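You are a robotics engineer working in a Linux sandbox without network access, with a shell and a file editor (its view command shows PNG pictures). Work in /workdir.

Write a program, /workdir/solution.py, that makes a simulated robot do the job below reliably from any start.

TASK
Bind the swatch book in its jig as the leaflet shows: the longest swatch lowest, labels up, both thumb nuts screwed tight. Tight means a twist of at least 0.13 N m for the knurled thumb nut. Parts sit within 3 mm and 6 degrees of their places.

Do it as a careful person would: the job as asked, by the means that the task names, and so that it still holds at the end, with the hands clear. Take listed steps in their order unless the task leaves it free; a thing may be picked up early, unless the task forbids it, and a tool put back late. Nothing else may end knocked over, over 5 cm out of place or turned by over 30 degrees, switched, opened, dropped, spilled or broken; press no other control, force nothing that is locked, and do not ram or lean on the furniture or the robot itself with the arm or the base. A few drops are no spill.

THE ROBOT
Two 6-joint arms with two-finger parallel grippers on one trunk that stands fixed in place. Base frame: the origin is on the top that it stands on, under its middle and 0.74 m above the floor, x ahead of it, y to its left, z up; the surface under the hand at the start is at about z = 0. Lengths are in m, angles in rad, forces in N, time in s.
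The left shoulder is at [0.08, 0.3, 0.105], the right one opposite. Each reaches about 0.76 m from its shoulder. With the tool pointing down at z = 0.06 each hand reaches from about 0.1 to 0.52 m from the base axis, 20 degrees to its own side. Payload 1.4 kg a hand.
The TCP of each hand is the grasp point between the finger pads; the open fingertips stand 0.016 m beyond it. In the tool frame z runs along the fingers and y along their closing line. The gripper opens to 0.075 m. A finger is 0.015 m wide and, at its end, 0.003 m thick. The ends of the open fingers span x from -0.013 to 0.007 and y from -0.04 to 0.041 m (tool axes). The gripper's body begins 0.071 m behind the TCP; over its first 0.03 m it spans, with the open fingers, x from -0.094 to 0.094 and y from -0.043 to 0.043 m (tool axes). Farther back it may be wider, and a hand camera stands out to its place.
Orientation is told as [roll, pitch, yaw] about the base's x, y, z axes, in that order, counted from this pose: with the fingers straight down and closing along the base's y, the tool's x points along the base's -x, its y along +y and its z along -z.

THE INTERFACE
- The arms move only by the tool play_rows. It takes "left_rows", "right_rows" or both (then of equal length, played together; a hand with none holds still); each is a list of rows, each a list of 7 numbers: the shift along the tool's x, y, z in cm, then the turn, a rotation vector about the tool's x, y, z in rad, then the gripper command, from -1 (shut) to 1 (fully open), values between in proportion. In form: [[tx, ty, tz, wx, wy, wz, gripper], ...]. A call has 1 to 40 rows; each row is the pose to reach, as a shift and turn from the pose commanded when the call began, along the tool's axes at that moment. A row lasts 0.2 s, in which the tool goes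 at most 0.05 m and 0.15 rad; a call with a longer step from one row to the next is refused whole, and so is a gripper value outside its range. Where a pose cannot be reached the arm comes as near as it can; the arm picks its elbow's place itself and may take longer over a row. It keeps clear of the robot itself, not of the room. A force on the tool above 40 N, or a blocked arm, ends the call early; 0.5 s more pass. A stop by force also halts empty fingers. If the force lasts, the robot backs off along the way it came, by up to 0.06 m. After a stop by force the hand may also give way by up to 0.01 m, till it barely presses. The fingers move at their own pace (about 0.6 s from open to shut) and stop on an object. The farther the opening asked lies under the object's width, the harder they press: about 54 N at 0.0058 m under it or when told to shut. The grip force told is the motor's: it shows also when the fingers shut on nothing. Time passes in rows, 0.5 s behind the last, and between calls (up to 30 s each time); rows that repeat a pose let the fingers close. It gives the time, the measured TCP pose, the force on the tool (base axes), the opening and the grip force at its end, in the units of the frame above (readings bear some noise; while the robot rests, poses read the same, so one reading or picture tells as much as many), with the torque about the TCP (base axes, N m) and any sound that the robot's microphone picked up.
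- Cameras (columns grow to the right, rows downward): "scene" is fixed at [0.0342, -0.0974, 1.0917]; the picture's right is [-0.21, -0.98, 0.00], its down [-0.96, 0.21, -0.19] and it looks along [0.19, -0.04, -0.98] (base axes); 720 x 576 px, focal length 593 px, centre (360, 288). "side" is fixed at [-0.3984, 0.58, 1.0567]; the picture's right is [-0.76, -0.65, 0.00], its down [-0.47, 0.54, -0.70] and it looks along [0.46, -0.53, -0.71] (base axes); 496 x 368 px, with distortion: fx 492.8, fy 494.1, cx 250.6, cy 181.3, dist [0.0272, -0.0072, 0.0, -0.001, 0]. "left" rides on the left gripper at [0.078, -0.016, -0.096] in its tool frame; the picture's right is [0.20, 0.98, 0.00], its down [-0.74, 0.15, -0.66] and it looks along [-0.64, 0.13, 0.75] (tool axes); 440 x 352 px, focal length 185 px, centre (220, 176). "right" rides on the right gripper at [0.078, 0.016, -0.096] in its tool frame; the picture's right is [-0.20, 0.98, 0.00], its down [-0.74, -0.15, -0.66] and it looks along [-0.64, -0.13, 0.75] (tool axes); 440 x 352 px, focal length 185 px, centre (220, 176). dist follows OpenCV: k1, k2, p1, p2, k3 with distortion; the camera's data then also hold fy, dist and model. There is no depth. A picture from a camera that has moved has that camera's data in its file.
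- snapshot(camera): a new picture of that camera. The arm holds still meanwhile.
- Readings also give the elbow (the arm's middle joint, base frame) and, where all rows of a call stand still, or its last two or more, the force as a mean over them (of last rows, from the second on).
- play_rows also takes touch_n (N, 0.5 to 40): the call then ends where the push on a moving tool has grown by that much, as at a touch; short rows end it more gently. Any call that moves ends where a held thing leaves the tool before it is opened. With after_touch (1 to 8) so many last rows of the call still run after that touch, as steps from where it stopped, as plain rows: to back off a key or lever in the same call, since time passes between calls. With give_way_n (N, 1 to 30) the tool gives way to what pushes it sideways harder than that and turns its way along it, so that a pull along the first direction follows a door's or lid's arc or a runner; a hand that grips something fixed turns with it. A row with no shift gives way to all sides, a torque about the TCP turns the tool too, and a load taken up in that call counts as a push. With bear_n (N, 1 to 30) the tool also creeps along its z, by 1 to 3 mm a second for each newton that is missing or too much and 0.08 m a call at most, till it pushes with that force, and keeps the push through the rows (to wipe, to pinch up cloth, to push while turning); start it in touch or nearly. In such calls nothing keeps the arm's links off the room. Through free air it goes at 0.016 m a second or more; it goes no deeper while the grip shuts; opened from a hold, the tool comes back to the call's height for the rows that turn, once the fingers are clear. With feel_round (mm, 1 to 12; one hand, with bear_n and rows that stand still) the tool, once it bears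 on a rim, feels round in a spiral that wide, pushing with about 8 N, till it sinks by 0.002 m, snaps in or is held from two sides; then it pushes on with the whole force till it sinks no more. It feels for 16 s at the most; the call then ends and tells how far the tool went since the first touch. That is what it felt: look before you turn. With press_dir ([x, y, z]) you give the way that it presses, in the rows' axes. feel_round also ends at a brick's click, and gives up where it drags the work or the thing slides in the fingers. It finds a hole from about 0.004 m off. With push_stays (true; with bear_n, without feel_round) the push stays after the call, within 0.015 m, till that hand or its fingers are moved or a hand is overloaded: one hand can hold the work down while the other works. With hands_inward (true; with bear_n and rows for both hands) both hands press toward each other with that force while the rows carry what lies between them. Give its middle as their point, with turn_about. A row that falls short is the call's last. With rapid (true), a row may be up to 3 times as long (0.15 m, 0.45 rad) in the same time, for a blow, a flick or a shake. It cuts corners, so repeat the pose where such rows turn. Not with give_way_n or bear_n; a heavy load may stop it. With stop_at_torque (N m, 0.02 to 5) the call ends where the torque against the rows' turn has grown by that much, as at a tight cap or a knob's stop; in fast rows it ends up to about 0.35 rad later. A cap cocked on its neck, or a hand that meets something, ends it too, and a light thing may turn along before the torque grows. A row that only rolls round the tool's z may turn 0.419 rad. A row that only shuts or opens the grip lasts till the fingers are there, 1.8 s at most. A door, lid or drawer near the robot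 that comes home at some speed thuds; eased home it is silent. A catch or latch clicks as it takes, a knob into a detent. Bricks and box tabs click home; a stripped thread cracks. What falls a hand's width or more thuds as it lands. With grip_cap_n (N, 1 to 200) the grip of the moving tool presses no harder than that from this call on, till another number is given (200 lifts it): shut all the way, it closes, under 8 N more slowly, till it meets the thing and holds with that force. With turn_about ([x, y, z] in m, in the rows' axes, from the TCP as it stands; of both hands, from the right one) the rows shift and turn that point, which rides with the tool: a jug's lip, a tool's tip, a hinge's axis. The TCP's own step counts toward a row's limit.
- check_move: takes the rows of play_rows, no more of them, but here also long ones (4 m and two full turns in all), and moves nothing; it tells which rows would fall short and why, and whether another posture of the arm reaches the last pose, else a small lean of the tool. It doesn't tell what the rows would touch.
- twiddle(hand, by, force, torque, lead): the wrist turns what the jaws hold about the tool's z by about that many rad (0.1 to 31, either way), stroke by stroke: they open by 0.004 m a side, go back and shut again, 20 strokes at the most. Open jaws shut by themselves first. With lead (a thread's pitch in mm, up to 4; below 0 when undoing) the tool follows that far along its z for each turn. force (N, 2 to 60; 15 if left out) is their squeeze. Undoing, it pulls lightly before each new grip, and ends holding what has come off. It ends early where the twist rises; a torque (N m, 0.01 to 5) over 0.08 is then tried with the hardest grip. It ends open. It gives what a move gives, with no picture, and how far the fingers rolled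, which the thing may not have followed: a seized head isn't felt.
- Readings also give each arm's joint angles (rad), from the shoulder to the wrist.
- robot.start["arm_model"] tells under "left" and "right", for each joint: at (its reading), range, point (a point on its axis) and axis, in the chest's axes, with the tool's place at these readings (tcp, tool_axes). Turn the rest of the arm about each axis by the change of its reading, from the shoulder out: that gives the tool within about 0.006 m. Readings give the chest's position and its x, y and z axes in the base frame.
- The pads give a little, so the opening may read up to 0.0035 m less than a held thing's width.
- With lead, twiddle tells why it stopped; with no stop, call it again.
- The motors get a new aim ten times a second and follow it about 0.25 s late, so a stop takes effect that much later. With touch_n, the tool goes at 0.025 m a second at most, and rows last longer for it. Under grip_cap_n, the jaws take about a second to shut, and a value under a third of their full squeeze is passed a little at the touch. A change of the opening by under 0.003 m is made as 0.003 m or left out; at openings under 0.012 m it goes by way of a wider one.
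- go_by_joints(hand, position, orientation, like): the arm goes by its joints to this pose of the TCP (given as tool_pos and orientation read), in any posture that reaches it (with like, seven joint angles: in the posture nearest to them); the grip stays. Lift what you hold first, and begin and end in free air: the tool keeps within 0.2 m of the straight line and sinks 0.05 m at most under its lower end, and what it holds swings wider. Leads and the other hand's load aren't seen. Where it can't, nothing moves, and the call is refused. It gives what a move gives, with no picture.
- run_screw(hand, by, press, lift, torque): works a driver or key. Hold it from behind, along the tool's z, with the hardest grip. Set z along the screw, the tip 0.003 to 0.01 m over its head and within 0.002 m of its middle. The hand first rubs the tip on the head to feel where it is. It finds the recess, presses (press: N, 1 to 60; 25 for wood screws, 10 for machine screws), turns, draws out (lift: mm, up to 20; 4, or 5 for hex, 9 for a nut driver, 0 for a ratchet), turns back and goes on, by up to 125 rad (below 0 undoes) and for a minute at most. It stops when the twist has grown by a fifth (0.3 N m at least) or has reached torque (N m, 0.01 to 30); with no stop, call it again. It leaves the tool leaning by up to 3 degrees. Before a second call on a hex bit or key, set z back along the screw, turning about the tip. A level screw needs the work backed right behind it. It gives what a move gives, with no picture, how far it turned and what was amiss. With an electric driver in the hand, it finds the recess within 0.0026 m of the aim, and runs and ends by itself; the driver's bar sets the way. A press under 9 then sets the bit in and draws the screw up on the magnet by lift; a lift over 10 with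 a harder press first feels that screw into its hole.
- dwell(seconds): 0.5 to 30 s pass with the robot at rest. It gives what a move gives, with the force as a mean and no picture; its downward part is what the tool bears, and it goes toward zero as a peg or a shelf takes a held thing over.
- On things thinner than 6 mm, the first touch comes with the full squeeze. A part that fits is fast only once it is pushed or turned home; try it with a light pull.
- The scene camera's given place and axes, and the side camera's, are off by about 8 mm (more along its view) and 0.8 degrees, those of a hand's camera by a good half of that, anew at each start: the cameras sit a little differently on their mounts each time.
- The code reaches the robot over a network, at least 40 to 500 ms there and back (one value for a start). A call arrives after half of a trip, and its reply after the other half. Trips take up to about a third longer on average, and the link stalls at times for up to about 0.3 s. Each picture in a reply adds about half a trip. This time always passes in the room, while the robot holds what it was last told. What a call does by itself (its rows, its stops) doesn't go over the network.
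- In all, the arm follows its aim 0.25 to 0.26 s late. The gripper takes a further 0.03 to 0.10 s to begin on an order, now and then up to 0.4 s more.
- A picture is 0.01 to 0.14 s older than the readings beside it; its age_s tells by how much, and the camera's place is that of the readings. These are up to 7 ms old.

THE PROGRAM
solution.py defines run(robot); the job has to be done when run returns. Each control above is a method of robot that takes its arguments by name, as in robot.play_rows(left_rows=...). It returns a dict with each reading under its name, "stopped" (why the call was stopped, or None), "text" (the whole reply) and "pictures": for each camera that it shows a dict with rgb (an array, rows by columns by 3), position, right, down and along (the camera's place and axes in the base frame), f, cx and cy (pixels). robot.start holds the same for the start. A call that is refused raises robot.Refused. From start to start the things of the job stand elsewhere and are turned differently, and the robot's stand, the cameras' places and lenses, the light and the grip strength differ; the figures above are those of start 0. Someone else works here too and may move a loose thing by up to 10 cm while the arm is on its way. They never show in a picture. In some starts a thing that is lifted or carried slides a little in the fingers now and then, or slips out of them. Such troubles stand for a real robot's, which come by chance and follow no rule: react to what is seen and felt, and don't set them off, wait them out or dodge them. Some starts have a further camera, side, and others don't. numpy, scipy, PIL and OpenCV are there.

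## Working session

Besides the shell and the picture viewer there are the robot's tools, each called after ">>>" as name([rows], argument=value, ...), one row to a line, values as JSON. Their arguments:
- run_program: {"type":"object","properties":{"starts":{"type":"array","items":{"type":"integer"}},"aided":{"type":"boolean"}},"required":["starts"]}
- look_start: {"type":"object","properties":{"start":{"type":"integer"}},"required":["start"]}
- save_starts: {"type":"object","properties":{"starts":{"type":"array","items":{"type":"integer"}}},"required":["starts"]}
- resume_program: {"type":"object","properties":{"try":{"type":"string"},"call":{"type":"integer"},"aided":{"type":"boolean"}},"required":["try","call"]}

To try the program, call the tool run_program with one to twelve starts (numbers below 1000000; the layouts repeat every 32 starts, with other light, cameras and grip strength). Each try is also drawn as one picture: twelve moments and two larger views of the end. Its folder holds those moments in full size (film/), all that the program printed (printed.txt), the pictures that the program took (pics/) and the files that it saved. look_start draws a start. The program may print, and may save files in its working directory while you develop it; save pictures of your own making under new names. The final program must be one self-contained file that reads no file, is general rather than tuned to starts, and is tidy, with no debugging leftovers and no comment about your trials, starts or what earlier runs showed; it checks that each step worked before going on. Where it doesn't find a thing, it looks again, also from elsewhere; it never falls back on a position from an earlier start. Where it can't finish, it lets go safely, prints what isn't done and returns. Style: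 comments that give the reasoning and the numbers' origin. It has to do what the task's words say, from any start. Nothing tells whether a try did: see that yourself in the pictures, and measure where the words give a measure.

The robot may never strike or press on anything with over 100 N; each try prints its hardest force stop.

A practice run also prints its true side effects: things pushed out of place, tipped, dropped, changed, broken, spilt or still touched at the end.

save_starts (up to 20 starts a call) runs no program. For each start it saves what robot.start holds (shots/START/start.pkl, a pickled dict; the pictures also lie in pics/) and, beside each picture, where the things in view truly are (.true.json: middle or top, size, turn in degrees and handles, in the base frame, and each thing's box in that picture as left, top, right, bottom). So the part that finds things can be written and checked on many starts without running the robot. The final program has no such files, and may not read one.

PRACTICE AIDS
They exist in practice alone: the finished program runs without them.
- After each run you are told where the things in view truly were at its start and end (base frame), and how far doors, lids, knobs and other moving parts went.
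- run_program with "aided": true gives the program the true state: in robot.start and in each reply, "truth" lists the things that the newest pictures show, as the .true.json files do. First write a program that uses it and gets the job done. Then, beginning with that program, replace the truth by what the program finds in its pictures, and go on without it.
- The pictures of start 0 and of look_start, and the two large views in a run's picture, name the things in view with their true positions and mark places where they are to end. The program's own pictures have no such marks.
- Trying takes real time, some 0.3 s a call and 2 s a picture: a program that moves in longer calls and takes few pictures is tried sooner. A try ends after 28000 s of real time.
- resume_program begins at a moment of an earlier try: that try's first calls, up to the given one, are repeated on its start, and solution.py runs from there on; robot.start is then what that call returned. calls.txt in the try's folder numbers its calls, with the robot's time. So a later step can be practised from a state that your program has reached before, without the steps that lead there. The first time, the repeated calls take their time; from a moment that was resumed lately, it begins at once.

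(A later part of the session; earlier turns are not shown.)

```bash
cd /workdir && ls && wc -l src/*.py && cat build.py && cat src/base.py src/view.py
```

```text
build.py
crop.py
data.py
mont.py
old
ortho.py
pics
runs
shots
show.py
solution.py
src
start0
t_j.py
t_pin.py
t_plan.py
v
vw.py
x_fric.py
zoom.py
  187 src/arm.py
  122 src/base.py
   75 src/belief.py
   66 src/collect.py
   35 src/dev.py
  174 src/eyes.py
  446 src/job.py
  354 src/parts.py
   93 src/room.py
  108 src/view.py
 1660 total
import sys
MODS=('base','view','parts','belief','arm','room','eyes','job')
def source(dev=True):
    s=''.join(open(f'/workdir/src/{n}.py').read() for n in MODS+(('dev',) if dev else ()))
    return s if dev else ''.join(l for l in s.splitlines(True) if not l.rstrip().endswith('# dev'))
if __name__=='__main__':
    s=source('final' not in sys.argv)
    for extra in sys.argv[1:]:
        if extra.endswith('.py'): s+=open(extra).read()
    compile(s,'solution.py','exec'); open('/workdir/solution.py','w').write(s); print(len(s.splitlines()),'lines')
from math import acos, asin, atan2, cos, hypot, pi, radians, sin

import cv2
import numpy as np
from scipy.spatial.transform import Rotation


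def rot_x(a):
    c, s = cos(a), sin(a)
    return np.array([[1, 0, 0], [0, c, -s], [0, s, c]])


def rot_y(a):
    c, s = cos(a), sin(a)
    return np.array([[c, 0, s], [0, 1, 0], [-s, 0, c]])


def rot_z(a):
    c, s = cos(a), sin(a)
    return np.array([[c, -s, 0], [s, c, 0], [0, 0, 1]])


def rot(vector):
    return cv2.Rodrigues(np.asarray(vector, float))[0]


def rotvec(R):
    return Rotation.from_matrix(R).as_rotvec()


def pose(R=None, p=(0, 0, 0)):
    T = np.eye(4)
    if R is not None:
        T[:3, :3] = R
    T[:3, 3] = p
    return T


def flat(x, y, z, yaw=0.0):
    return pose(rot_z(yaw), (x, y, z))


def inv(T):
    return pose(T[:3, :3].T, -T[:3, :3].T @ T[:3, 3])


def apply(T, points):
    return np.asarray(points, float) @ T[:3, :3].T + T[:3, 3]


def moved(T, d):
    """T shifted by d[:3] and turned about its own origin by d[3:], both in the outer axes."""
    return pose(rot(d[3:]) @ T[:3, :3], T[:3, 3] + d[:3])


def raised(T, dz):
    return pose(T[:3, :3], T[:3, 3] + [0, 0, dz])


def difference(A, B):
    """The d for which moved(B, d) is A."""
    return np.r_[A[:3, 3] - B[:3, 3], rotvec(A[:3, :3] @ B[:3, :3].T)]


def yaw_of(T):
    return atan2(T[1, 0], T[0, 0])


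def wrap(a):
    return (a + pi) % (2 * pi) - pi


DOWN = np.diag([-1.0, 1.0, -1.0])
FLANGE = np.array([[0, 0, 1.0], [0, 1, 0], [-1, 0, 0]])
UPPER, FORE, BEND, LINK = 264.0, hypot(245, 60), atan2(60, 245), 74.0
TCP = np.array([44.0, 0.0, 166.3])
LOW = np.array([-2.58, -1.536, -1.536, -1.536, -1.536, -2.059])
HIGH = np.array([2.58, 2.059, 1.483, 1.536, 1.536, 2.059])


def chain(side, q):
    """Axis and place of each joint, and the tool's pose."""
    R = rot_z(q[0])
    axes, places = [R[:, 2], R[:, 1], R[:, 1], R[:, 1]], [np.array([60.0, 300.0 * side, 105.0])]
    places.append(places[-1] + 20 * R[:, 0])
    R = R @ rot_y(q[1])
    places.append(places[-1] + UPPER * R[:, 2])
    R = R @ rot_y(q[2])
    places.append(places[-1] + R @ [245.0, 0.0, 60.0])
    R = R @ rot_y(q[3])
    places += [places[-1] + LINK * R[:, 0]] * 2
    axes.append(R[:, 2])
    R = R @ rot_z(q[4]) @ rot_x(q[5])
    axes.append(R[:, 0])
    R = R @ FLANGE
    return np.array(axes), np.array(places), pose(R, places[-1] + R @ TCP)


def forward(side, q):
    return chain(side, q)[2]


def inverse(side, T):
    """Joint angles for a tool pose, elbow up, ranges not checked; None if it is too far."""
    R = T[:3, :3]
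    w = T[:3, 3] - R @ TCP - [60, 300 * side, 105]
    q0 = atan2(w[1], w[0])
    L = rot_z(-q0) @ R @ FLANGE.T
    pitch = atan2(-L[2, 0], L[0, 0])
    r, z = hypot(w[0], w[1]) - 20 - LINK * cos(pitch), w[2] + LINK * sin(pitch)
    d = hypot(r, z)
    if not 50 < d < UPPER + FORE - 1:
        return None
    up = atan2(z, r) + acos((UPPER ** 2 + d * d - FORE ** 2) / (2 * UPPER * d))
    q1 = pi / 2 - up
    q2 = BEND - atan2(z - UPPER * sin(up), r - UPPER * cos(up)) - q1
    return np.array([q0, q1, q2, pitch - q1 - q2, asin(np.clip(L[1, 0], -1, 1)), atan2(-L[1, 2], L[1, 1])])


def margin(q):
    """How far the joints are from the ends of their ranges."""
    return -1.0 if q is None else min((q - LOW).min(), (HIGH - q).min())


class View:
    """A picture with its camera, as an ideal pinhole."""

    def __init__(self, picture, greys):
        self.focal = np.array([picture['f'], picture.get('fy') or picture['f']])
        self.centre = np.array([picture['cx'], picture['cy']]) - 0.5
        self.rgb = np.asarray(picture['rgb'], np.float32)
        self.hidden = np.zeros(self.rgb.shape[:2], np.uint8)
        if np.any(picture.get('dist')):
            K = np.array([[self.focal[0], 0, self.centre[0]], [0, self.focal[1], self.centre[1]], [0, 0, 1]])
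            lens = np.array(picture['dist'], float)
            self.rgb = cv2.undistort(self.rgb, K, lens)
            self.hidden = (cv2.undistort(self.hidden + 255, K, lens) < 255).astype(np.uint8)
        self.hidden[:3] = self.hidden[-3:] = self.hidden[:, :3] = self.hidden[:, -3:] = 1
        axes = np.array([picture['right'], picture['down'], picture['along']]).T
        self.T = pose(Rotation.from_matrix(axes).as_matrix(), 1e3 * np.array(picture['position']))
        # The grey table fills most of the mid-bright, nearly colourless pixels: it is the white balance.
        pixels = self.rgb[::3, ::3].reshape(-1, 3)
        grey = (pixels.min(1) > 0.68 * pixels.max(1)) & (pixels.max(1) > 95)
        if grey.mean() > 0.1 or not greys:
            greys.append(np.median(pixels[grey] if grey.any() else pixels, axis=0))
        # Tints: brightness, red against green and green against blue, as logarithms taken against the table.
        logs = np.log(cv2.GaussianBlur(self.rgb, (0, 0), 0.6) / np.median(greys, axis=0) + 0.08)
        self.tints = (logs @ np.array([[1 / 3, 1, 0], [1 / 3, -1, 1], [1 / 3, 0, -1]])).astype(np.float32)
        self.maps = {}
        self.trace = []  # dev

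    def pixel(self, points):
        """Where points in the camera's frame show."""
        return points[..., :2] / np.maximum(points[..., 2:], 1.0) * self.focal + self.centre

    def shows(self, uv):
        h, w = self.hidden.shape
        return self.hidden[np.clip(uv[..., 1], 0, h - 1).astype(int), np.clip(uv[..., 0], 0, w - 1).astype(int)] == 0

    def sample(self, uv):
        return lookup(self.rgb, uv)

    def likeness(self, colours, shade):
        """Per pixel, near 1 for one of these tints. Shade and sheen thin a colour, so strong ones get more room."""
        key = (*colours, shade)
        if key not in self.maps:
            distance = np.inf
            for mean in np.array(colours, np.float32):
                spread = np.array([shade, 0.05 + 0.17 * abs(mean[1:]).max(), 0.06 + 0.2 * abs(mean[2])], np.float32)
                distance = np.minimum(distance, (((self.tints - mean) / spread) ** 2).sum(2))
            self.maps[key] = 1 / (1 + (distance / 4) ** 2)
        return self.maps[key]

    def busy(self):
        """Per pixel, 1 within about 25 mm of a change of tint and 0 on the bare table."""
        if 'busy' not in self.maps:
            size = 2 * int(25 * self.focal[0] / max(self.T[2, 3], 100)) + 1
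            window = np.ones((size, size), np.uint8)
            self.maps['busy'] = ((cv2.dilate(self.tints, window) - cv2.erode(self.tints, window)).max(2) > 0.2).astype(np.float32)
        return self.maps['busy']

    def hide(self, T, points, grow=2):
        """Marks what a convex thing at the pose T (camera frame) covers."""
        X = apply(T, points)
        if X[:, 2].max() < 10:
            return
        # Corners behind the lens are drawn forward along the thing till they are in front of it.
        front, behind = X[X[:, 2] >= 10], X[X[:, 2] < 10]
        cuts = [a + (b - a) * (a[2] - 10) / (a[2] - b[2]) for a in front for b in behind]
        hull = cv2.convexHull(np.round(self.pixel(np.array([*front, *cuts]))).astype(np.int32))
        cv2.fillConvexPoly(self.hidden, hull, 1)
        cv2.polylines(self.hidden, [hull], True, 1, 2 * grow + 1)


def lookup(image, uv):
    """Bilinear samples of an image, for an array of places of any shape."""
    places = np.asarray(uv, np.float32).reshape(-1, 2)
    count = len(places)
    places = np.resize(places, (count // 1024 + 1, 1024, 2))
    values = cv2.remap(image, places, None, cv2.INTER_LINEAR, borderMode=cv2.BORDER_REPLICATE)
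    return values.reshape((-1,) + image.shape[2:])[:count].reshape(np.shape(uv)[:-1] + image.shape[2:])


def find_edges(view, uv, normal, reach):
    """Offset of the colour step next to each point, along its normal, its strength and its bright side."""
    steps = np.arange(-reach - 2.5, reach + 2.6, 0.5)
    line = uv[:, None] + steps[:, None] * normal[:, None]
    along = normal[:, None, ::-1] * [-0.7, 0.7]
    profile = (view.sample(line - along) + view.sample(line) + view.sample(line + along)) / 3
    slope = np.linalg.norm(profile[:, 4:] - profile[:, :-4], axis=2)
    peak = (slope[:, 1:-1] >= slope[:, :-2]) & (slope[:, 1:-1] >= slope[:, 2:])
    # Among clear steps the nearest one wins, so that a stronger step further off does not capture the point.
    merit = peak * slope[:, 1:-1] / (slope[:, 1:-1] + 40) * np.exp(-0.5 * (steps[3:-3] / reach) ** 2)
    rows, best = np.arange(len(uv)), merit.argmax(1)
    strength = slope[rows, best + 1] * (merit.max(1) > 0)
    # Lenses blur in linear light, so the step's middle is found there.
    window = np.clip(best[:, None] + np.arange(-2, 9), 0, len(steps) - 1)
    light = (profile[rows[:, None], window] / 255) ** 2.2
    before, after = light[:, :2].mean(1), light[:, -2:].mean(1)
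    level = (light * ((after - before) / (after + before + 0.004) ** 2)[:, None]).sum(2)
    rise = level[:, 2:] - level[:, :-2]
    rise = np.maximum(rise - 0.35 * rise.max(1, keepdims=True), 0) + 1e-12
    bright = np.tanh(4 * (after - before).sum(1) / (after + before + 0.004).sum(1))
    return (rise * steps[window][:, 1:-1]).sum(1) / rise.sum(1), strength, bright


def nominal_mount(side):
    along = np.array([-0.6428, 0.1332 * side, 0.7544])
    right = np.array([along[1], -along[0], 0]) / hypot(*along[:2])
    return pose(Rotation.from_matrix(np.array([right, np.cross(along, right), along]).T).as_matrix(), (78.2, -16.2 * side, -96.5))
```

```bash
cd /workdir && cat src/parts.py src/belief.py
```

```text
# ---------------------------------------------------------------------------------------------- parts
# A part's frame has its origin on its underside midway between the two holes, and x towards the binding end.
HOLES = np.array([[-22.5, 0.0], [22.5, 0.0]])
POST_TOP = 50.0
JIG_TOP, FENCE, REST_TOP = 10.0, 5.8, 12.0
BOOK_IN_JIG = flat(41.7, 0, JIG_TOP)
WHITE, NAVY, WOOD = [(0.2, 0.01, 0.0)], [(-0.66, -0.03, -0.24)], [(-0.08, 0.19, 0.29)]
BRASS = [(-0.58, 0.25, 0.97), (-0.15, 0.13, 0.75), (0.2, 0.0, 0.47)]


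def box_rim(x0, x1, half, step):
    """Points round a rectangle, each with its outward normal: x, y, nx, ny."""
    corners = np.array([[x0, -half], [x1, -half], [x1, half], [x0, half], [x0, -half]], float)
    return np.vstack([line_rim(a, b, step) for a, b in zip(corners, corners[1:])])


def line_rim(a, b, step):
    length = np.linalg.norm(b - a)
    way = (b - a) / length
    at = np.linspace(2.5, length - 2.5, max(int(length / step), 3))
    return np.c_[a + at[:, None] * way, np.tile([way[1], -way[0]], (len(at), 1))]


def circle_rim(x, y, radius, count):
    a = np.arange(count) * 2 * pi / count
    return np.c_[x + radius * np.cos(a), y + radius * np.sin(a), np.cos(a), np.sin(a)]


def at_height(xy, z):
    return np.c_[np.asarray(xy, float)[:, :2], np.broadcast_to(z, len(xy))]


def grid(xs, ys):
    return np.array([(x, y) for x in xs for y in ys], float)


class Part:
    """A flat part with two holes. Subclasses change the outline and the marks."""

    two_ended = True

    def __init__(self, name, x0, x1, width, thick, colours, shade=0.28):
        self.name, self.x0, self.x1, self.half, self.thick = name, x0, x1, width / 2, thick
        self.colours, self.shade = colours, shade
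        # A part as grey as the table is told from it by its edges and holes alone.
        self.pale = colours[0][0] > -0.5 and np.abs(colours[0][1:]).max() < 0.1
        self.rim = box_rim(x0, x1, self.half, 4.0)
        self.rings = [circle_rim(x, y, 3.6, 12) for x, y in HOLES]
        self.face = grid(np.linspace(x0 + 20, x1 - 5, 8), np.array([-0.6, -0.3, 0.3, 0.6]) * self.half)
        self.spots = HOLES
        self.marks = []
        self.grips, self.reach_below = (0, -12, -30, -50), 1.5
        self.guides = at_height(HOLES, 0)

    def covers(self, T, points, room):
        """Which of the points lie over or under the part at the pose T."""
        x, y, _ = apply(inv(T), points).T
        return (x > self.x0 - room) & (x < self.x1 + room) & (np.abs(y) < self.half + room)

    def corners(self, top=None):
        xy = grid((self.x0, self.x1), (-self.half, self.half))
        return np.vstack([at_height(xy, 0), at_height(xy, top or self.thick)])

    def outline(self, eye):
        """Edge points, their directions and, where a side wall shows, the wall's upper edge."""
        facing = ((eye[:2] - self.rim[:, :2]) * self.rim[:, 2:]).sum(1) > 0
        rim = np.vstack([self.rim] + self.rings)
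        upper = at_height(rim, self.thick)
        points = upper.copy()
        points[:len(facing)][facing, 2] = 0
        return points, np.c_[-rim[:, 3], rim[:, 2], np.zeros(len(rim))], upper


class Swatch(Part):
    def __init__(self, name, length, colour, shade=0.28):
        super().__init__(name + ' swatch', 35.5 - length, 35.5, 54, 4, [colour], shade)
        self.marks = [(at_height(grid((self.x0 + 4, self.x0 + 10), (-20, -12, -4)), 4), WHITE)]


class Header(Part):
    two_ended = False

    def __init__(self):
        super().__init__('header card', -35.5, 35.5, 56, 3, NAVY)
        self.grips = (0, -12, 12)
        self.face = np.vstack([grid(np.linspace(-12, 12, 5), (-6, 0, 6)), grid((-31, 31), np.linspace(-22, 22, 5))])


class Strip(Part):
    two_ended = False

    def __init__(self):
        super().__init__('binding strip', -34, 34, 18, 4, [(-0.1, 0.02, 0.0)], 0.5)
        self.grips = (0,)
        self.face = grid(np.linspace(-15, 15, 6), (-4, 0, 4))


class Board(Part):
    def __init__(self):
        super().__init__('back board', 59.3 - 202, 59.3, 60, 3.6, NAVY)
        self.rings = [circle_rim(49.2, 0, 4.0, 12)]
        self.spots = np.array([[49.2, 0.0]])
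        self.marks = [(at_height(HOLES, 46), BRASS)]
        self.grips, self.reach_below = (-40, -20, -60, -5, -78), 1.2
        self.guides = at_height(grid((-130, 49.2), (0,)), 0)


class Posts(Part):
    """The brass tips of the board's posts, which stay in sight when the swatches hide the board."""

    def __init__(self):
        super().__init__('back board', -25, 25, 5, POST_TOP, BRASS)
        self.foot = 41.0

    def outline(self, eye):
        points, ways = [], []
        for x, y in HOLES:
            away = atan2(y - eye[1], x - eye[0])
            for a in (away + pi / 2, away - pi / 2):
                for z in np.linspace(self.foot + 1, 48.5, 6):
                    points.append((x + 2.5 * cos(a), y + 2.5 * sin(a), z))
                    ways.append((0, 0, 1))
            for a in away + np.linspace(-0.9, 0.9, 5):
                points.append((x + 2.1 * cos(a), y + 2.1 * sin(a), POST_TOP))
                ways.append((-sin(a), cos(a), 0))
        return np.array(points), np.array(ways, float), np.array(points)


class Nut(Part):
    two_ended = False

    def __init__(self, name):
        super().__init__(name, -9.85, 9.85, 19.7, 13, BRASS, 0.3)
        self.rim, self.rings, self.spots = circle_rim(0, 0, 9.85, 28), [], np.zeros((0, 2))
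        self.face = np.vstack([circle_rim(0, 0, 5.5, 8)[:, :2], [[0, 0]]])
        self.grips, self.reach_below, self.guides = (0,), -4.0, np.zeros((1, 3))

    def outline(self, eye):
        points, ways, _ = super().outline(eye)
        return points, ways, points


class Jig(Part):
    """Its frame has its origin under its middle, and x towards the pin."""

    two_ended = False

    def __init__(self):
        super().__init__('jig', -120.65, 120.65, 103.3, JIG_TOP, WOOD)
        self.spots = grid((-111.1, 111.1), (-45.2, 45.2))
        self.rings = [circle_rim(x, y, 4.2, 12) for x, y in self.spots]
        self.face = grid(np.linspace(-100, 100, 12), (-44, 44))


class Leaflet(Part):
    """Its frame has its origin on the middle of its lower edge, and x up the sheet."""

    two_ended = False
    LEAN = atan2(265, 190)

    def __init__(self):
        super().__init__('leaflet', 0, 326, 420, 0.5, WHITE)
        self.rim = self.rim[self.rim[:, 0] < 130]
        self.rings, self.spots = [], np.zeros((0, 2))
        self.face = self.rim[:, :2] - 4 * self.rim[:, 2:]


class Fingers:
    """The outline of the two fingers in the tool's frame."""

    # x, distance outwards from the pad, z: from the far foot of the pad over the tip to the back of the finger.
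    LINE = np.array([[-44.6, 1.6, -29.8], [-6.1, -0.4, 13.6], [6.6, 0.1, 15.8],
                     [6.6, 3.0, 14.4], [6.9, 7.5, -12.2], [7.0, 21.4, -45.8]])
    HULL = np.vstack([LINE, [[-70, 0, -58], [8, -0.5, -60], [8, 25, -54], [8, 23, -75]]])

    def __init__(self, opening):
        self.opening = opening

    def both(self, points):
        return [points * [1, side, 1] + [0, side * self.opening / 2, 0] for side in (1, -1)]

    def outline(self, eye=None):
        points, ways = [], []
        for line, side in zip(self.both(self.LINE), (1, -1)):
            for a, b, count in zip(line, line[1:], (14, 3, 1, 6, 12)):
                points.append(a + np.linspace(0, 1, count + 2)[1:-1, None] * (b - a))
                ways.append(np.tile(side * (b - a) / np.linalg.norm(b - a), (count, 1)))
        return np.vstack(points), np.vstack(ways), np.vstack(points)


SWATCHES = [Swatch('black', 172, (-0.87, 0.02, -0.04)), Swatch('blue', 160, (-0.42, -0.26, -0.52)),
            Swatch('green', 148, (-0.58, -0.53, 0.35)), Swatch('red', 136, (-0.58, 0.94, -0.1)),
            Swatch('orange', 124, (-0.35, 0.53, 0.6)), Swatch('yellow', 112, (-0.25, 0.14, 0.97)),
            Swatch('pink', 100, (0.02, 0.35, -0.16)), Swatch('white', 88, WHITE[0], 0.2)]
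BOARD, POSTS, HEADER, STRIP, JIG, LEAFLET = Board(), Posts(), Header(), Strip(), Jig(), Leaflet()
NUTS = [Nut('first thumb nut'), Nut('second thumb nut')]
STACK = SWATCHES + [HEADER, STRIP]
# Strong colours are found first and then left out, so that they can't be taken for the dull ones.
SEARCH_ORDER = SWATCHES[1:7] + [BOARD, SWATCHES[0], SWATCHES[7], HEADER, STRIP] + NUTS


# ---------------------------------------------------------------------------------------------- finding
def score(view, part, poses, gap=3.0):
    """How well the part fits the picture at each pose (camera frame): 0 to 1."""
    def seen(points):
        uv = view.pixel(np.einsum('nij,kj->nki', poses[:, :3, :3], points, optimize=True) + poses[:, None, :3, 3])
        return uv, view.shows(uv)

    def contrast(a, b):
        d = ((lookup(view.tints, a) - lookup(view.tints, b)) ** 2).sum(-1)
        return d / (d + 0.1 ** 2)

    def mean(values, ok, doubt, unseen):
        return ((values * ok).sum(1) + doubt * unseen) / (ok.sum(1) + doubt)

    like = view.likeness(part.colours, part.shade)
    rim = part.rim[::max(len(part.rim) // 36, 1)]
    eye = inv(poses[0])[:3, 3] if isinstance(part, Nut) else None
    low = 0 if eye is None else part.thick * (((eye[:2] - rim[:, :2]) * rim[:, 2:]).sum(1) > 0)
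    inner, ok_inner = seen(at_height(rim[:, :2] - gap * rim[:, 2:], part.thick))
    outer, ok_outer = seen(at_height(rim[:, :2] + gap * rim[:, 2:], part.thick - low))
    inside = lookup(like, inner)
    edge = inside * contrast(inner, outer)
    if not part.pale:
        edge *= 1 - 0.7 * lookup(like, outer)
    face, ok_face = seen(at_height(part.face, part.thick))
    total = 0.55 * mean(edge, ok_inner & ok_outer, 0.15 * len(rim), 0.2)
    total += 0.25 * mean(lookup(like, face), ok_face, 1, 0.2)
    weight = 0.8
    if len(part.spots):
        spot, ok_spot = seen(at_height(part.spots, part.thick))
        beside = [contrast(spot, seen(at_height(part.spots + way, part.thick))[0]) for way in ([-7, 0], [0, -6], [0, 6])]
        share = 0.35 if part.pale else 0.15
        total += share * mean(np.min(beside, axis=0), ok_spot, 0.2, 0.4)
        weight += share
    for points, colour in part.marks:
        mark, ok_mark = seen(points)
        total += 0.12 * mean(lookup(view.likeness(colour, 0.45), mark), ok_mark, 0.2, 0.4)
        weight += 0.12
    return total / weight


def shaken(poses, steps):
    """Poses moved by steps along and about their own axes."""
    D = np.tile(np.eye(4), (len(steps), 1, 1))
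    D[:, :3, :3] = Rotation.from_rotvec(steps[:, 3:]).as_matrix()
    D[:, :3, 3] = steps[:, :3]
    return poses @ D


def climb(view, part, poses, spread, rounds=12, tries=40):
    """Improves each pose by ever smaller random steps; returns scores and poses, best first."""
    rng = np.random.default_rng(0)
    for k in range(rounds):
        steps = rng.normal(size=(len(poses), tries, 6)) * spread * 0.8 ** k * rng.uniform(0.2, 1, (len(poses), tries, 1))
        steps[:, 0] = 0
        trial = shaken(np.repeat(poses, tries, 0), steps.reshape(-1, 6))
        scores = score(view, part, trial, 4.0 if k < rounds // 3 else 2.5).reshape(len(poses), tries)
        poses = trial[scores.argmax(1) + tries * np.arange(len(poses))]
    order = np.argsort(-scores.max(1))
    return scores.max(1)[order], poses[order]


def search(view, camera, part, z, around=None, radius=None, yaws=None, loose=False):
    """Looks for a part lying at about height z; returns (score, pose in the base frame) of the best places."""
    step = 4.0 if part.half < 12 else 7.0
    if around is None:
        middles = grid(np.arange(-40, 760, step), np.arange(-800, 800, step))
    else:
        middles = grid(np.arange(-radius, radius + 1, step), np.arange(-radius, radius + 1, step))
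        middles = middles[np.hypot(*middles.T) <= radius] + around[:2]
    to_camera = inv(camera)
    # A place is worth a try if the colour there is right, or if it is out of sight and the rest may show.
    ring = middles[:, None] + circle_rim(0, 0, 0.5 * part.half, 6)[:, :2]
    uv = view.pixel(apply(to_camera, np.dstack([ring, np.full(ring.shape[:2], z + part.thick)])))
    ok = view.shows(uv)
    keep = (np.where(ok, lookup(view.likeness(part.colours, part.shade), uv), 0.5 * (around is not None)).mean(1) > 0.3)
    if part.pale:
        keep &= np.where(ok, lookup(view.busy(), uv), 1).mean(1) > 0.5
    middles = middles[keep]
    if yaws is None:
        yaws = [0.0] if isinstance(part, Nut) else np.arange(0, pi, min(0.26, 16 / (part.x1 - part.x0)))
        ends = (0, pi) if part.two_ended else (0,)
    else:
        ends = (0,)
    if not len(middles):
        return []
    from_middle = flat(-(part.x0 + part.x1) / 2, 0, 0)
    scores, turns = np.zeros(len(middles)), np.zeros(len(middles))
    for yaw in yaws:
        for first in range(0, len(middles), 4000):
            some = slice(first, first + 4000)
            poses = np.tile(flat(0, 0, z, yaw), (len(middles[some]), 1, 1))
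            poses[:, :2, 3] = middles[some]
            trial = score(view, part, to_camera @ poses @ from_middle, step * 0.7)
            turns[some] = np.where(trial > scores[some], yaw, turns[some])
            scores[some] = np.maximum(trial, scores[some])
    starts = []
    while len(starts) < 14 * len(ends) and scores.max() > 0.1:
        k = scores.argmax()
        starts += [to_camera @ flat(*middles[k], z, turns[k] + end) @ from_middle for end in ends]
        scores[np.hypot(*(middles - middles[k]).T) < 1.6 * step] = 0
    if not starts:
        return []
    tilt = 0.1 if loose else 0.0
    scores, poses = climb(view, part, np.array(starts), np.array([5, 5, 60 * tilt, tilt, tilt, 0.1 * (len(part.spots) > 0)]))
    return [(s, camera @ T) for s, T in zip(scores, poses)]


class Fit:
    """Moves the pose T (camera frame) till the shape's outline lies on the picture's edges.

    It holds the pose, the information H and the gradient g that the edges give there, and how well they agree."""

    def __init__(self, view, shape, T, prior, covariance, reaches=(4, 3, 2, 1.5)):
        self.agree = 0.0
        # A seventh unknown is how far blur and sharpening shift every edge to its bright side: about 0.2 px.
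        stiffness = np.pad(np.linalg.inv(covariance), (0, 1))
        bias = 0.0
        for reach in reaches:
            points, ways, upper = shape.outline(inv(T)[:3, 3])
            X = apply(T, points)
            uv = view.pixel(X)
            ok = view.shows(uv) & (X[:, 2] > 20)
            if ok.sum() < 10:
                return
            points, uv = points[ok], uv[ok]
            tangent = view.pixel(X[ok] + 0.1 * ways[ok] @ T[:3, :3].T) - uv
            normal = tangent[:, ::-1] * [-1, 1] / (np.linalg.norm(tangent, axis=1, keepdims=True) + 1e-9)
            offset, strength, bright = find_edges(view, uv, normal, reach)
            # A side wall a pixel or two wide blurs into the edge, and a faint edge is noisy.
            wall = np.abs(((view.pixel(apply(T, upper[ok])) - uv) * normal).sum(1))
            sigma = np.sqrt(0.25 ** 2 + (0.5 * np.minimum(wall, 2)) ** 2 + (5 / (strength + 1e-3)) ** 2)
            found = uv + offset[:, None] * normal
            for _ in range(3):
                X = apply(T, points)
                miss = ((view.pixel(X) - found) * normal).sum(1) + bias * bright
                pull = normal * view.focal / X[:, 2:]
                pull = np.c_[pull, -(pull * X[:, :2]).sum(1) / X[:, 2]]
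                J = np.c_[pull, np.cross(X - T[:3, 3], pull), bright]
                weight = 1 / sigma ** 2 / (1 + (miss / (sigma * reach / 1.5)) ** 2) ** 2
                H, g = J.T @ (J * weight[:, None]), -J.T @ (weight * miss)
                H[6, 6] += 0.2 ** -2
                g[6] -= bias * 0.2 ** -2
                step = np.linalg.solve(H + stiffness, g + stiffness @ np.r_[difference(prior, T), 0])
                T, bias, g = moved(T, step[:6]), bias + step[6], g - H @ step
        self.T, self.H, self.g = T, H[:6, :6] - np.outer(H[6, :6], H[6, :6]) / H[6, 6], g[:6] - H[6, :6] * g[6] / H[6, 6]
        # Edges along and across the part are counted apart: a card slid lengthwise still fits its long sides.
        good = (np.abs(miss) < 0.4 + 1.2 * np.minimum(sigma, 1)) & (strength > 8)
        shares = np.c_[ways[ok, 1] ** 2, 1 - ways[ok, 1] ** 2]
        self.agree = ((good @ shares + 3 * good.mean()) / (shares.sum(0) + 3)).min()
        view.trace.append((shape, view.pixel(apply(T, points)), good, miss, bias, points))  # dev


# ---------------------------------------------------------------------------------------------- estimation
class Belief:
    """One Kalman filter over all that is uncertain: the arms' errors, the cameras' places and the parts' poses.

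    Entries are poses (errors as in moved) or plain vectors. As they share one covariance, a close look at one
    part also corrects the arm, the scene camera and every part that only the scene camera has seen."""

    def __init__(self):
        self.mean, self.place, self.P = {}, {}, np.zeros((0, 0))

    def __getitem__(self, name):
        return self.mean[name]

    def restart(self, name, mean, sigma):
        if name not in self.place:
            self.place[name] = np.arange(len(self.P), len(self.P) + len(sigma))
            self.P = np.pad(self.P, (0, len(sigma)))
        self.mean[name] = mean
        self.loosen(name, sigma, 0.0)

    def loosen(self, name, sigma, keep=1.0):
        at = self.place[name]
        self.P[at] *= np.reshape(keep, (-1, 1))
        self.P[:, at] *= keep
        self.P[at, at] += np.square(sigma)

    @staticmethod
    def _changed(mean, error):
        return moved(mean, error) if mean.ndim == 2 else mean + error

    def _slope(self, predict, names):
        value, columns = predict(), []
        for name in names:
            mean = self.mean[name]
            for step in 1e-4 * np.eye(len(self.place[name])):
                self.mean[name] = self._changed(mean, step)
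                other = predict()
                turn = other[:3, :3] @ value[:3, :3].T
                columns.append([*(other[:3, 3] - value[:3, 3]), *((turn - turn.T)[[2, 0, 1], [1, 2, 0]] / 2)])
            self.mean[name] = mean
        return value, np.array(columns).T / 1e-4, np.concatenate([self.place[name] for name in names])

    def spread(self, predict, names):
        """The pose that predict() makes of the named entries, and its covariance."""
        value, J, at = self._slope(predict, names)
        return value, J @ self.P[np.ix_(at, at)] @ J.T

    def learn(self, predict, names, fit, gate=35):
        """Takes in that predict() was measured by the fit, unless its chi squared is beyond the gate."""
        noise = np.linalg.inv(fit.H + np.diag(sigmas(300, 300, 3, 3) ** -2.0))
        # Neighbouring edge points share their errors, so the fit is trusted less than it claims.
        seen, extra, noise = fit.T, noise @ fit.g, 2 * noise + np.diag(sigmas(0.12, 0.2, 0.002, 0.0015) ** 2)
        before, error = dict(self.mean), np.zeros(len(self.P))
        for _ in range(3):
            value, J, at = self._slope(predict, names)
            innovation = difference(seen, value) + extra + J @ error[at]
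            inverse_s = np.linalg.inv(J @ self.P[np.ix_(at, at)] @ J.T + noise)
            gain = self.P[:, at] @ J.T @ inverse_s
            error = gain @ innovation
            self.mean = {name: self._changed(mean, error[self.place[name]]) for name, mean in before.items()}
            if np.abs(extra - innovation)[3:].max() < 0.015:
                break
        self.surprise = innovation @ inverse_s @ innovation  # dev
        if innovation @ inverse_s @ innovation > gate:
            self.mean = before
            return False
        self.P -= gain @ J @ self.P[at]
        self.P = (self.P + self.P.T) / 2
        return True


def sigmas(xy, z, tilt, yaw):
    return np.array([xy, xy, z, tilt, tilt, yaw])
```

```bash
cd /workdir && cat src/arm.py src/room.py
```

```text
# ---------------------------------------------------------------------------------------------- the arms
class Trouble(Exception):
    """A step went wrong in a way that another try may mend."""


SHOULDER = np.eye(6)[1]


def gravity(axes, places, T):
    """Weight's torque on each joint in N m, from rough link masses: it only has to vary as the true one does."""
    middles = np.array([(places[1] + places[2]) / 2, (places[2] + places[3]) / 2, (places[3] + places[4]) / 2,
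                        places[4] + 20 * T[:3, 2], places[4] + T[:3, :3] @ [10, 0, 80]])
    carried = np.triu(np.ones((6, 5)), -1) * [1.4, 1.0, 0.45, 0.4, 0.7]
    lever = carried @ middles - carried.sum(1, keepdims=True) * places
    return 9.81e-3 * (axes[:, 1] * lever[:, 0] - axes[:, 0] * lever[:, 1])


class Arm:
    """One arm, moved joint by joint, with what is known of its friction and of the errors in its readings."""

    JITTER = np.array([0.7, 0.7, 0.8, 1.0, 1.2, 1.5]) * 1e-3

    def __init__(self, robot, belief, name):
        self.robot, self.belief, self.name = robot, belief, name
        self.side = 1 if name == 'left' else -1
        self.names = self.errors, self.jitter, self.mount = [name + what for what in (' arm', ' jitter', ' camera')]
        # Six errors of the arm's foot, then for each joint its zero, its give under load and half its backlash.
        belief.restart(self.errors, np.r_[np.zeros(18), np.full(6, -0.002)], np.r_[
            5, 5, 5, 0.007, 0.007, 0.001, 0.02, 0.02, 0.02, 0.03, 0.03, 0.06,
            1e-5, 0.001, 0.002, 0.01, 0.01, 0.01, np.full(6, 0.0015)])
        belief.restart(self.jitter, np.zeros(6), self.JITTER)
        belief.restart(self.mount, nominal_mount(self.side), sigmas(4.5, 4.5, 0.006, 0.006))
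        # How far each joint's aim has to lead it, downwards and upwards, before friction lets it move.
        self.band = np.outer((-1, 1), (0.009, 0.017, 0.015, 0.02, 0.02, 0.018))
        self.lean, self.greys, self.grip = np.zeros(6), [], 1.0
        self.q, self.aim, self.held, self.parked = None, None, None, False
        self.read(robot.start)

    def read(self, reply):
        turn = Rotation.from_euler('xyz', reply[self.name + '_orientation']).as_matrix()
        q = inverse(self.side, pose(turn @ DOWN, 1e3 * np.array(reply[self.name + '_tool_pos'])))
        if self.q is not None:
            self.lean = self.lean_at(q)
            step = np.abs(q - self.q)
            keep = np.exp(-step.max() / 0.15 - step / 0.05)
            self.belief.mean[self.jitter] = self.belief[self.jitter] * keep
            self.belief.loosen(self.jitter, self.JITTER * np.sqrt(1 - keep ** 2), keep)
        self.q, self.reply, self.opening = q, reply, 1e3 * reply[self.name + '_opening']

    def backlash(self):
        return np.clip(-self.belief[self.errors][18:], 0.001, 0.006)

    def lean_at(self, q):
        """On which flank of its backlash each joint lies (-1 to 1) after a move to q."""
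        return np.clip(self.lean + (q - self.q) / self.backlash(), -1, 1)

    def tool(self, q=None, lean=None):
        """Where the tool truly is at these joint readings."""
        q = self.q if q is None else q
        lean = self.lean if lean is None else lean
        errors = self.belief[self.errors]
        give = errors[12:18] * gravity(*chain(self.side, q))
        T = forward(self.side, q + errors[6:12] + give + errors[18:] * lean + self.belief[self.jitter])
        foot = flat(60, 300 * self.side, 0)
        return moved(foot, errors[:6]) @ inv(foot) @ T

    def camera(self):
        return self.tool() @ self.belief[self.mount]

    def solve(self, T, rounds=3):
        """The joint readings at which the tool is truly at T, or None."""
        ideal = inverse(self.side, T)
        if ideal is None:
            return None
        q = ideal - self.belief[self.errors][6:12]
        for _ in range(rounds):
            now = inverse(self.side, self.tool(q))
            if now is None:
                return None
            q = q + ideal - now
        return q

    def sunk(self, q, depth):
        """q with the shoulder alone turned so that the fingertips go down by depth."""
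        for _ in range(4):
            _, places, T = chain(self.side, q)
            lever = (apply(T, [0, 0, 15]) - places[1])[:2] @ [cos(q[0]), sin(q[0])]
            q = q + SHOULDER * depth / 4 / max(lever, 60)
        return q

    def doubt(self, q):
        """Standard deviation of the tool's height at q."""
        return self.belief.spread(lambda: self.tool(q), [self.errors])[1][2, 2] ** 0.5

    def play(self, aims, **options):
        """Plays aims for the joints as rows."""
        for first in range(0, len(aims), 40):
            some = [np.clip(aim, LOW + 0.005, HIGH - 0.005) for aim in aims[first:first + 40]]
            steps = [inv(forward(self.side, self.aim)) @ forward(self.side, aim) for aim in some]
            rows = [[*(D[:3, 3] / 10).tolist(), *rotvec(D[:3, :3]).tolist(), self.grip] for D in steps]
            reply = self.robot.play_rows(**{self.name + '_rows': rows}, **options)
            self.read(reply)
            self.aim = some[-1]
            if reply['stopped'] or 'out of reach' in reply['text']:
                self.anchor()
                raise Trouble(f'the {self.name} arm was stopped: {reply["stopped"] or "out of reach"}')

    def anchor(self):
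        """Rows count from the commanded pose, which no reading tells: a move by joints to a known pose fixes it."""
        self.aim = self.q
        T = forward(self.side, self.q)
        self.read(self.robot.go_by_joints(
            hand=self.name, position=(T[:3, 3] / 1e3).tolist(), like=list(self.reply[self.name + '_joint angles']),
            orientation=Rotation.from_matrix(T[:3, :3] @ DOWN).as_euler('xyz').tolist()))

    def go(self, q, pace=1.0, touching=False):
        """Moves all joints evenly to the readings q. Each aim leads by the joint's friction, so that it gets there."""
        before = self.q
        way = np.sign(q - before) * (np.abs(q - before) > 0.001)
        lead = np.select([way < 0, way > 0], self.band, self.band.mean(0))
        first, last = before + 0.8 * lead + 0.2 * self.band.mean(0), np.where(way, q, before) + lead
        aims = self.ramp(self.aim, first, 1.5) + self.ramp(first, last, pace) + [last]
        self.play(aims)
        note('   go', (q - before) * 1e3, 'miss', (self.q - q) * 1e3, 'lead', lead * 1e3, level=2)  # dev
        if not touching:
            lag, came = self.aim - self.q, (self.q - before) * way > 0.0015
            for joint in np.flatnonzero(way):
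                end = int(way[joint] > 0)
                self.band[end, joint] += (0.7 if came[joint] else 1.0) * (lag[joint] - self.band[end, joint])
            self.band = np.clip(self.band, [[-0.045], [0.002]], [[-0.002], [0.045]])

    def ramp(self, a, b, pace):
        """Aims from a to b that start and end softly; at pace 1.5 the fastest row is just inside 50 mm and 0.15 rad."""
        poses = [forward(self.side, q) for q in np.linspace(a, b, 9)]
        steps = np.array([difference(A, B) for A, B in zip(poses, poses[1:])])
        size = 8 * max(np.linalg.norm(steps[:, :3], axis=1).max() / 30, np.linalg.norm(steps[:, 3:], axis=1).max() / 0.09)
        count = int(size * pi / 2 / pace) + 1
        return [a + (b - a) * (1 - cos(pi * (k + 1) / count)) / 2 for k in range(count)]

    def open(self, width):
        self.grip = float(np.clip(width / 37.5 - 1, -1, 1))
        self.play([self.aim] * 2)

    def shut(self, force):
        self.grip = -1.0
        self.play([self.aim] * 4, grip_cap_n=force)

    def polar(self, bearing, radius, z, pitch):
        q = inverse(self.side, pose(rot_y(pitch) @ DOWN, (60 + radius, 300 * self.side, z)))
        return np.r_[bearing, q[1:]]

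    def tucked(self, bearing):
        """Drawn in over its foot, the arm can swing round inside the table's edges and above all that lies on it."""
        return self.polar(bearing, 190, 160, -0.1)

    def view(self):
        """A new picture from the hand, with the fingers and the gripper's body marked as hidden."""
        view = View(self.robot.snapshot(camera=self.name)['pictures'][self.name], self.greys)
        T = inv(self.belief[self.mount])
        for hull in Fingers(self.opening).both(Fingers.HULL):
            view.hide(T, hull)
        view.hidden[int(view.pixel(apply(T, [7, 0, -58]))[1]):] = 1
        keep_view(view)  # dev
        return view

    def find_fingers(self):
        """The fingers' outline tells where the camera sits on the hand."""
        view = View(self.robot.snapshot(camera=self.name)['pictures'][self.name], self.greys)
        fingers = Fingers(self.opening)

        def predict():
            return inv(self.belief[self.mount])

        T, S = self.belief.spread(predict, [self.mount])
        points, ways, _ = fingers.outline()
        X = apply(T, points)
        tangent = view.pixel(X + 0.1 * ways @ T[:3, :3].T) - view.pixel(X)
        normal = 2.5 * tangent[:, ::-1] * [-1, 1] / np.linalg.norm(tangent, axis=1, keepdims=True)
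        shifts = np.mgrid[-14:15:1.4, -14:15:1.4, -16:17:2.0].reshape(3, -1).T
        uv = view.pixel(X + shifts[:, None])
        dark = view.likeness([(-0.9, 0, 0)], 0.4)
        shift = shifts[np.abs((lookup(dark, uv + normal) - lookup(dark, uv - normal)).sum(1)).argmax()]
        fit = Fit(view, fingers, moved(T, np.r_[shift, 0, 0, 0]), T, S)
        keep_view(view); note('fingers', self.name, fit.agree)  # dev
        return fit.agree > 0.7 and self.belief.learn(predict, [self.mount], fit)


# ---------------------------------------------------------------------------------------------- the room
FINGER = np.array([[6.6, 0, 15.8], [6.6, 3, 14.4], [0, 1.5, 14.7], [-6.1, 0, 13.6], [-6.1, 3, 13.6], [-13, 2, 6],
                   [7, 5, 4], [-4, 5, 4], [-22, 3, -4], [7, 7.5, -12], [-45, 3, -30], [7, 21, -46], [8, 25, -54]])
BODY = np.vstack([at_height(grid(np.linspace(-94, 94, 9), (-43, -21, 0, 21, 43)), -71),
                  at_height(grid((-94, 0, 94), (-43, 43)), -101), at_height(grid((60, 100), (-38, 38)), -120)])
# The posts stand 60 mm high in the jig, and nothing else within reach is as tall.
CEILING = JIG_TOP + POST_TOP + 6


def gripper_points(opening):
    return np.vstack(Fingers(opening).both(FINGER) + [BODY])


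def segment_distance(points, a, b):
    along = np.clip((points - a) @ (b - a) / ((b - a) @ (b - a)), 0, 1)
    return np.linalg.norm(points - a - along[:, None] * (b - a), axis=1).min()


class Room:
    """Keeps an arm and its load off the leaflet, the wall that it leans on, the camera's pole and the robot."""

    def __init__(self, belief):
        self.belief = belief

    def gap(self, arm, q, shape):
        """The least distance to those things at the readings q, and the height of the shape's lowest point."""
        _, places, _ = chain(arm.side, q)
        T = arm.tool(q)
        points = apply(T, shape)
        links = np.vstack([np.linspace(places[2], places[3], 4), places[4], places[4] + 60 * T[:3, 2]])
        both, radius = np.vstack([points, links]), np.r_[np.zeros(len(points)), np.full(len(links), 40.0)]
        sheet = self.belief[JIG.name] @ self.belief[LEAFLET.name]
        _, across, over = apply(inv(sheet), both).T
        wall = 190 - apply(inv(flat(*sheet[:3, 3], yaw_of(sheet))), both)[:, 0]
        gaps = [(np.minimum(np.maximum(over, np.abs(across) - LEAFLET.half), wall) - radius).min(),
                (np.hypot(*both[:, :2].T) - radius).min() - 45,
                segment_distance(points, places[1], places[2]) - 35]
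        gaps += [segment_distance(points, np.array([60, y, 0.0]), np.array([60, y, 105.0])) - 55 for y in (-300, 300)]
        return min(gaps), points[:, 2].min()

    def allows(self, arm, q, shape, spare=0.06):
        return margin(q) > spare and self.gap(arm, q, shape)[0] > 8

    def lifted(self, arm, q, shape, floor):
        """q raised till the shape is above the floor: straight up while the wrist allows it, then by the shoulder."""
        for _ in range(30):
            short = floor - self.gap(arm, q, shape)[1]
            if short < 0.5:
                break
            higher = inverse(arm.side, raised(forward(arm.side, q), min(short, 12)))
            q = higher if margin(higher) > min(margin(q), 0.08) - 1e-3 else arm.sunk(q, -min(short + 1, 12))
        return q

    def route(self, arm, a, b, shape, floor):
        """Readings to pass on the way from a to b."""
        least = min(12, self.gap(arm, a, shape)[0] - 2, self.gap(arm, b, shape)[0] - 2)

        def free(*stops):
            for p, q in zip(stops, stops[1:]):
                for r in np.linspace(p, q, 3 + int(np.abs((q - p) * [3, 3, 3, 2, 2, 1]).max() / 0.12)):
                    gap, height = self.gap(arm, r, shape)
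                    if gap < least or height < floor - 3:
                        return False
            return True

        if free(a, b):
            return [b]
        rng = np.random.default_rng(0)
        for tries in range(400):
            wide = min(tries / 60, 1)
            vias = [a + (b - a) * np.clip(share + wide * rng.normal(0, 0.5, 6), 0, 1) for share in ([0.5], [0.2, 0.8])[tries % 2]]
            vias = [q - SHOULDER * rng.uniform(0.05, 0.2 + 0.3 * wide) + wide * rng.normal(0, 0.15, 6) for q in vias]
            if min(map(margin, vias)) > 0.05 and free(a, *vias, b):
                return vias + [b]
        raise Trouble('no free way for the arm')


def bare_table(view, camera):
    """A function that tells how far places are from anything that the scene picture shows on the table."""
    xs, ys = np.arange(0, 640, 4.0), np.arange(-720, 720, 4.0)
    uv = view.pixel(apply(inv(camera), at_height(grid(xs, ys), 0)))
    tints = lookup(view.tints, uv).reshape(len(xs), len(ys), 3)
    window = np.ones((3, 3), np.uint8)
    even = (cv2.dilate(tints, window) - cv2.erode(tints, window)).max(2) < 0.14
    grey = (np.abs(tints - [-0.05, 0, 0]) < [0.4, 0.07, 0.09]).all(2)
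    bare = np.pad(even & grey & view.shows(uv).reshape(even.shape), 1)
    distance = 4 * cv2.distanceTransform(bare.astype(np.uint8), cv2.DIST_L2, 5)
    # Only the largest patch is the table: a small one may be the top of something grey.
    _, patches = cv2.connectedComponents((distance > 6).astype(np.uint8))
    distance[patches != np.bincount(patches[patches > 0], minlength=2).argmax()] = 0
    return lambda points: lookup(distance, (points[..., 1::-1] - [ys[0], xs[0]]) / 4 + 1)
```

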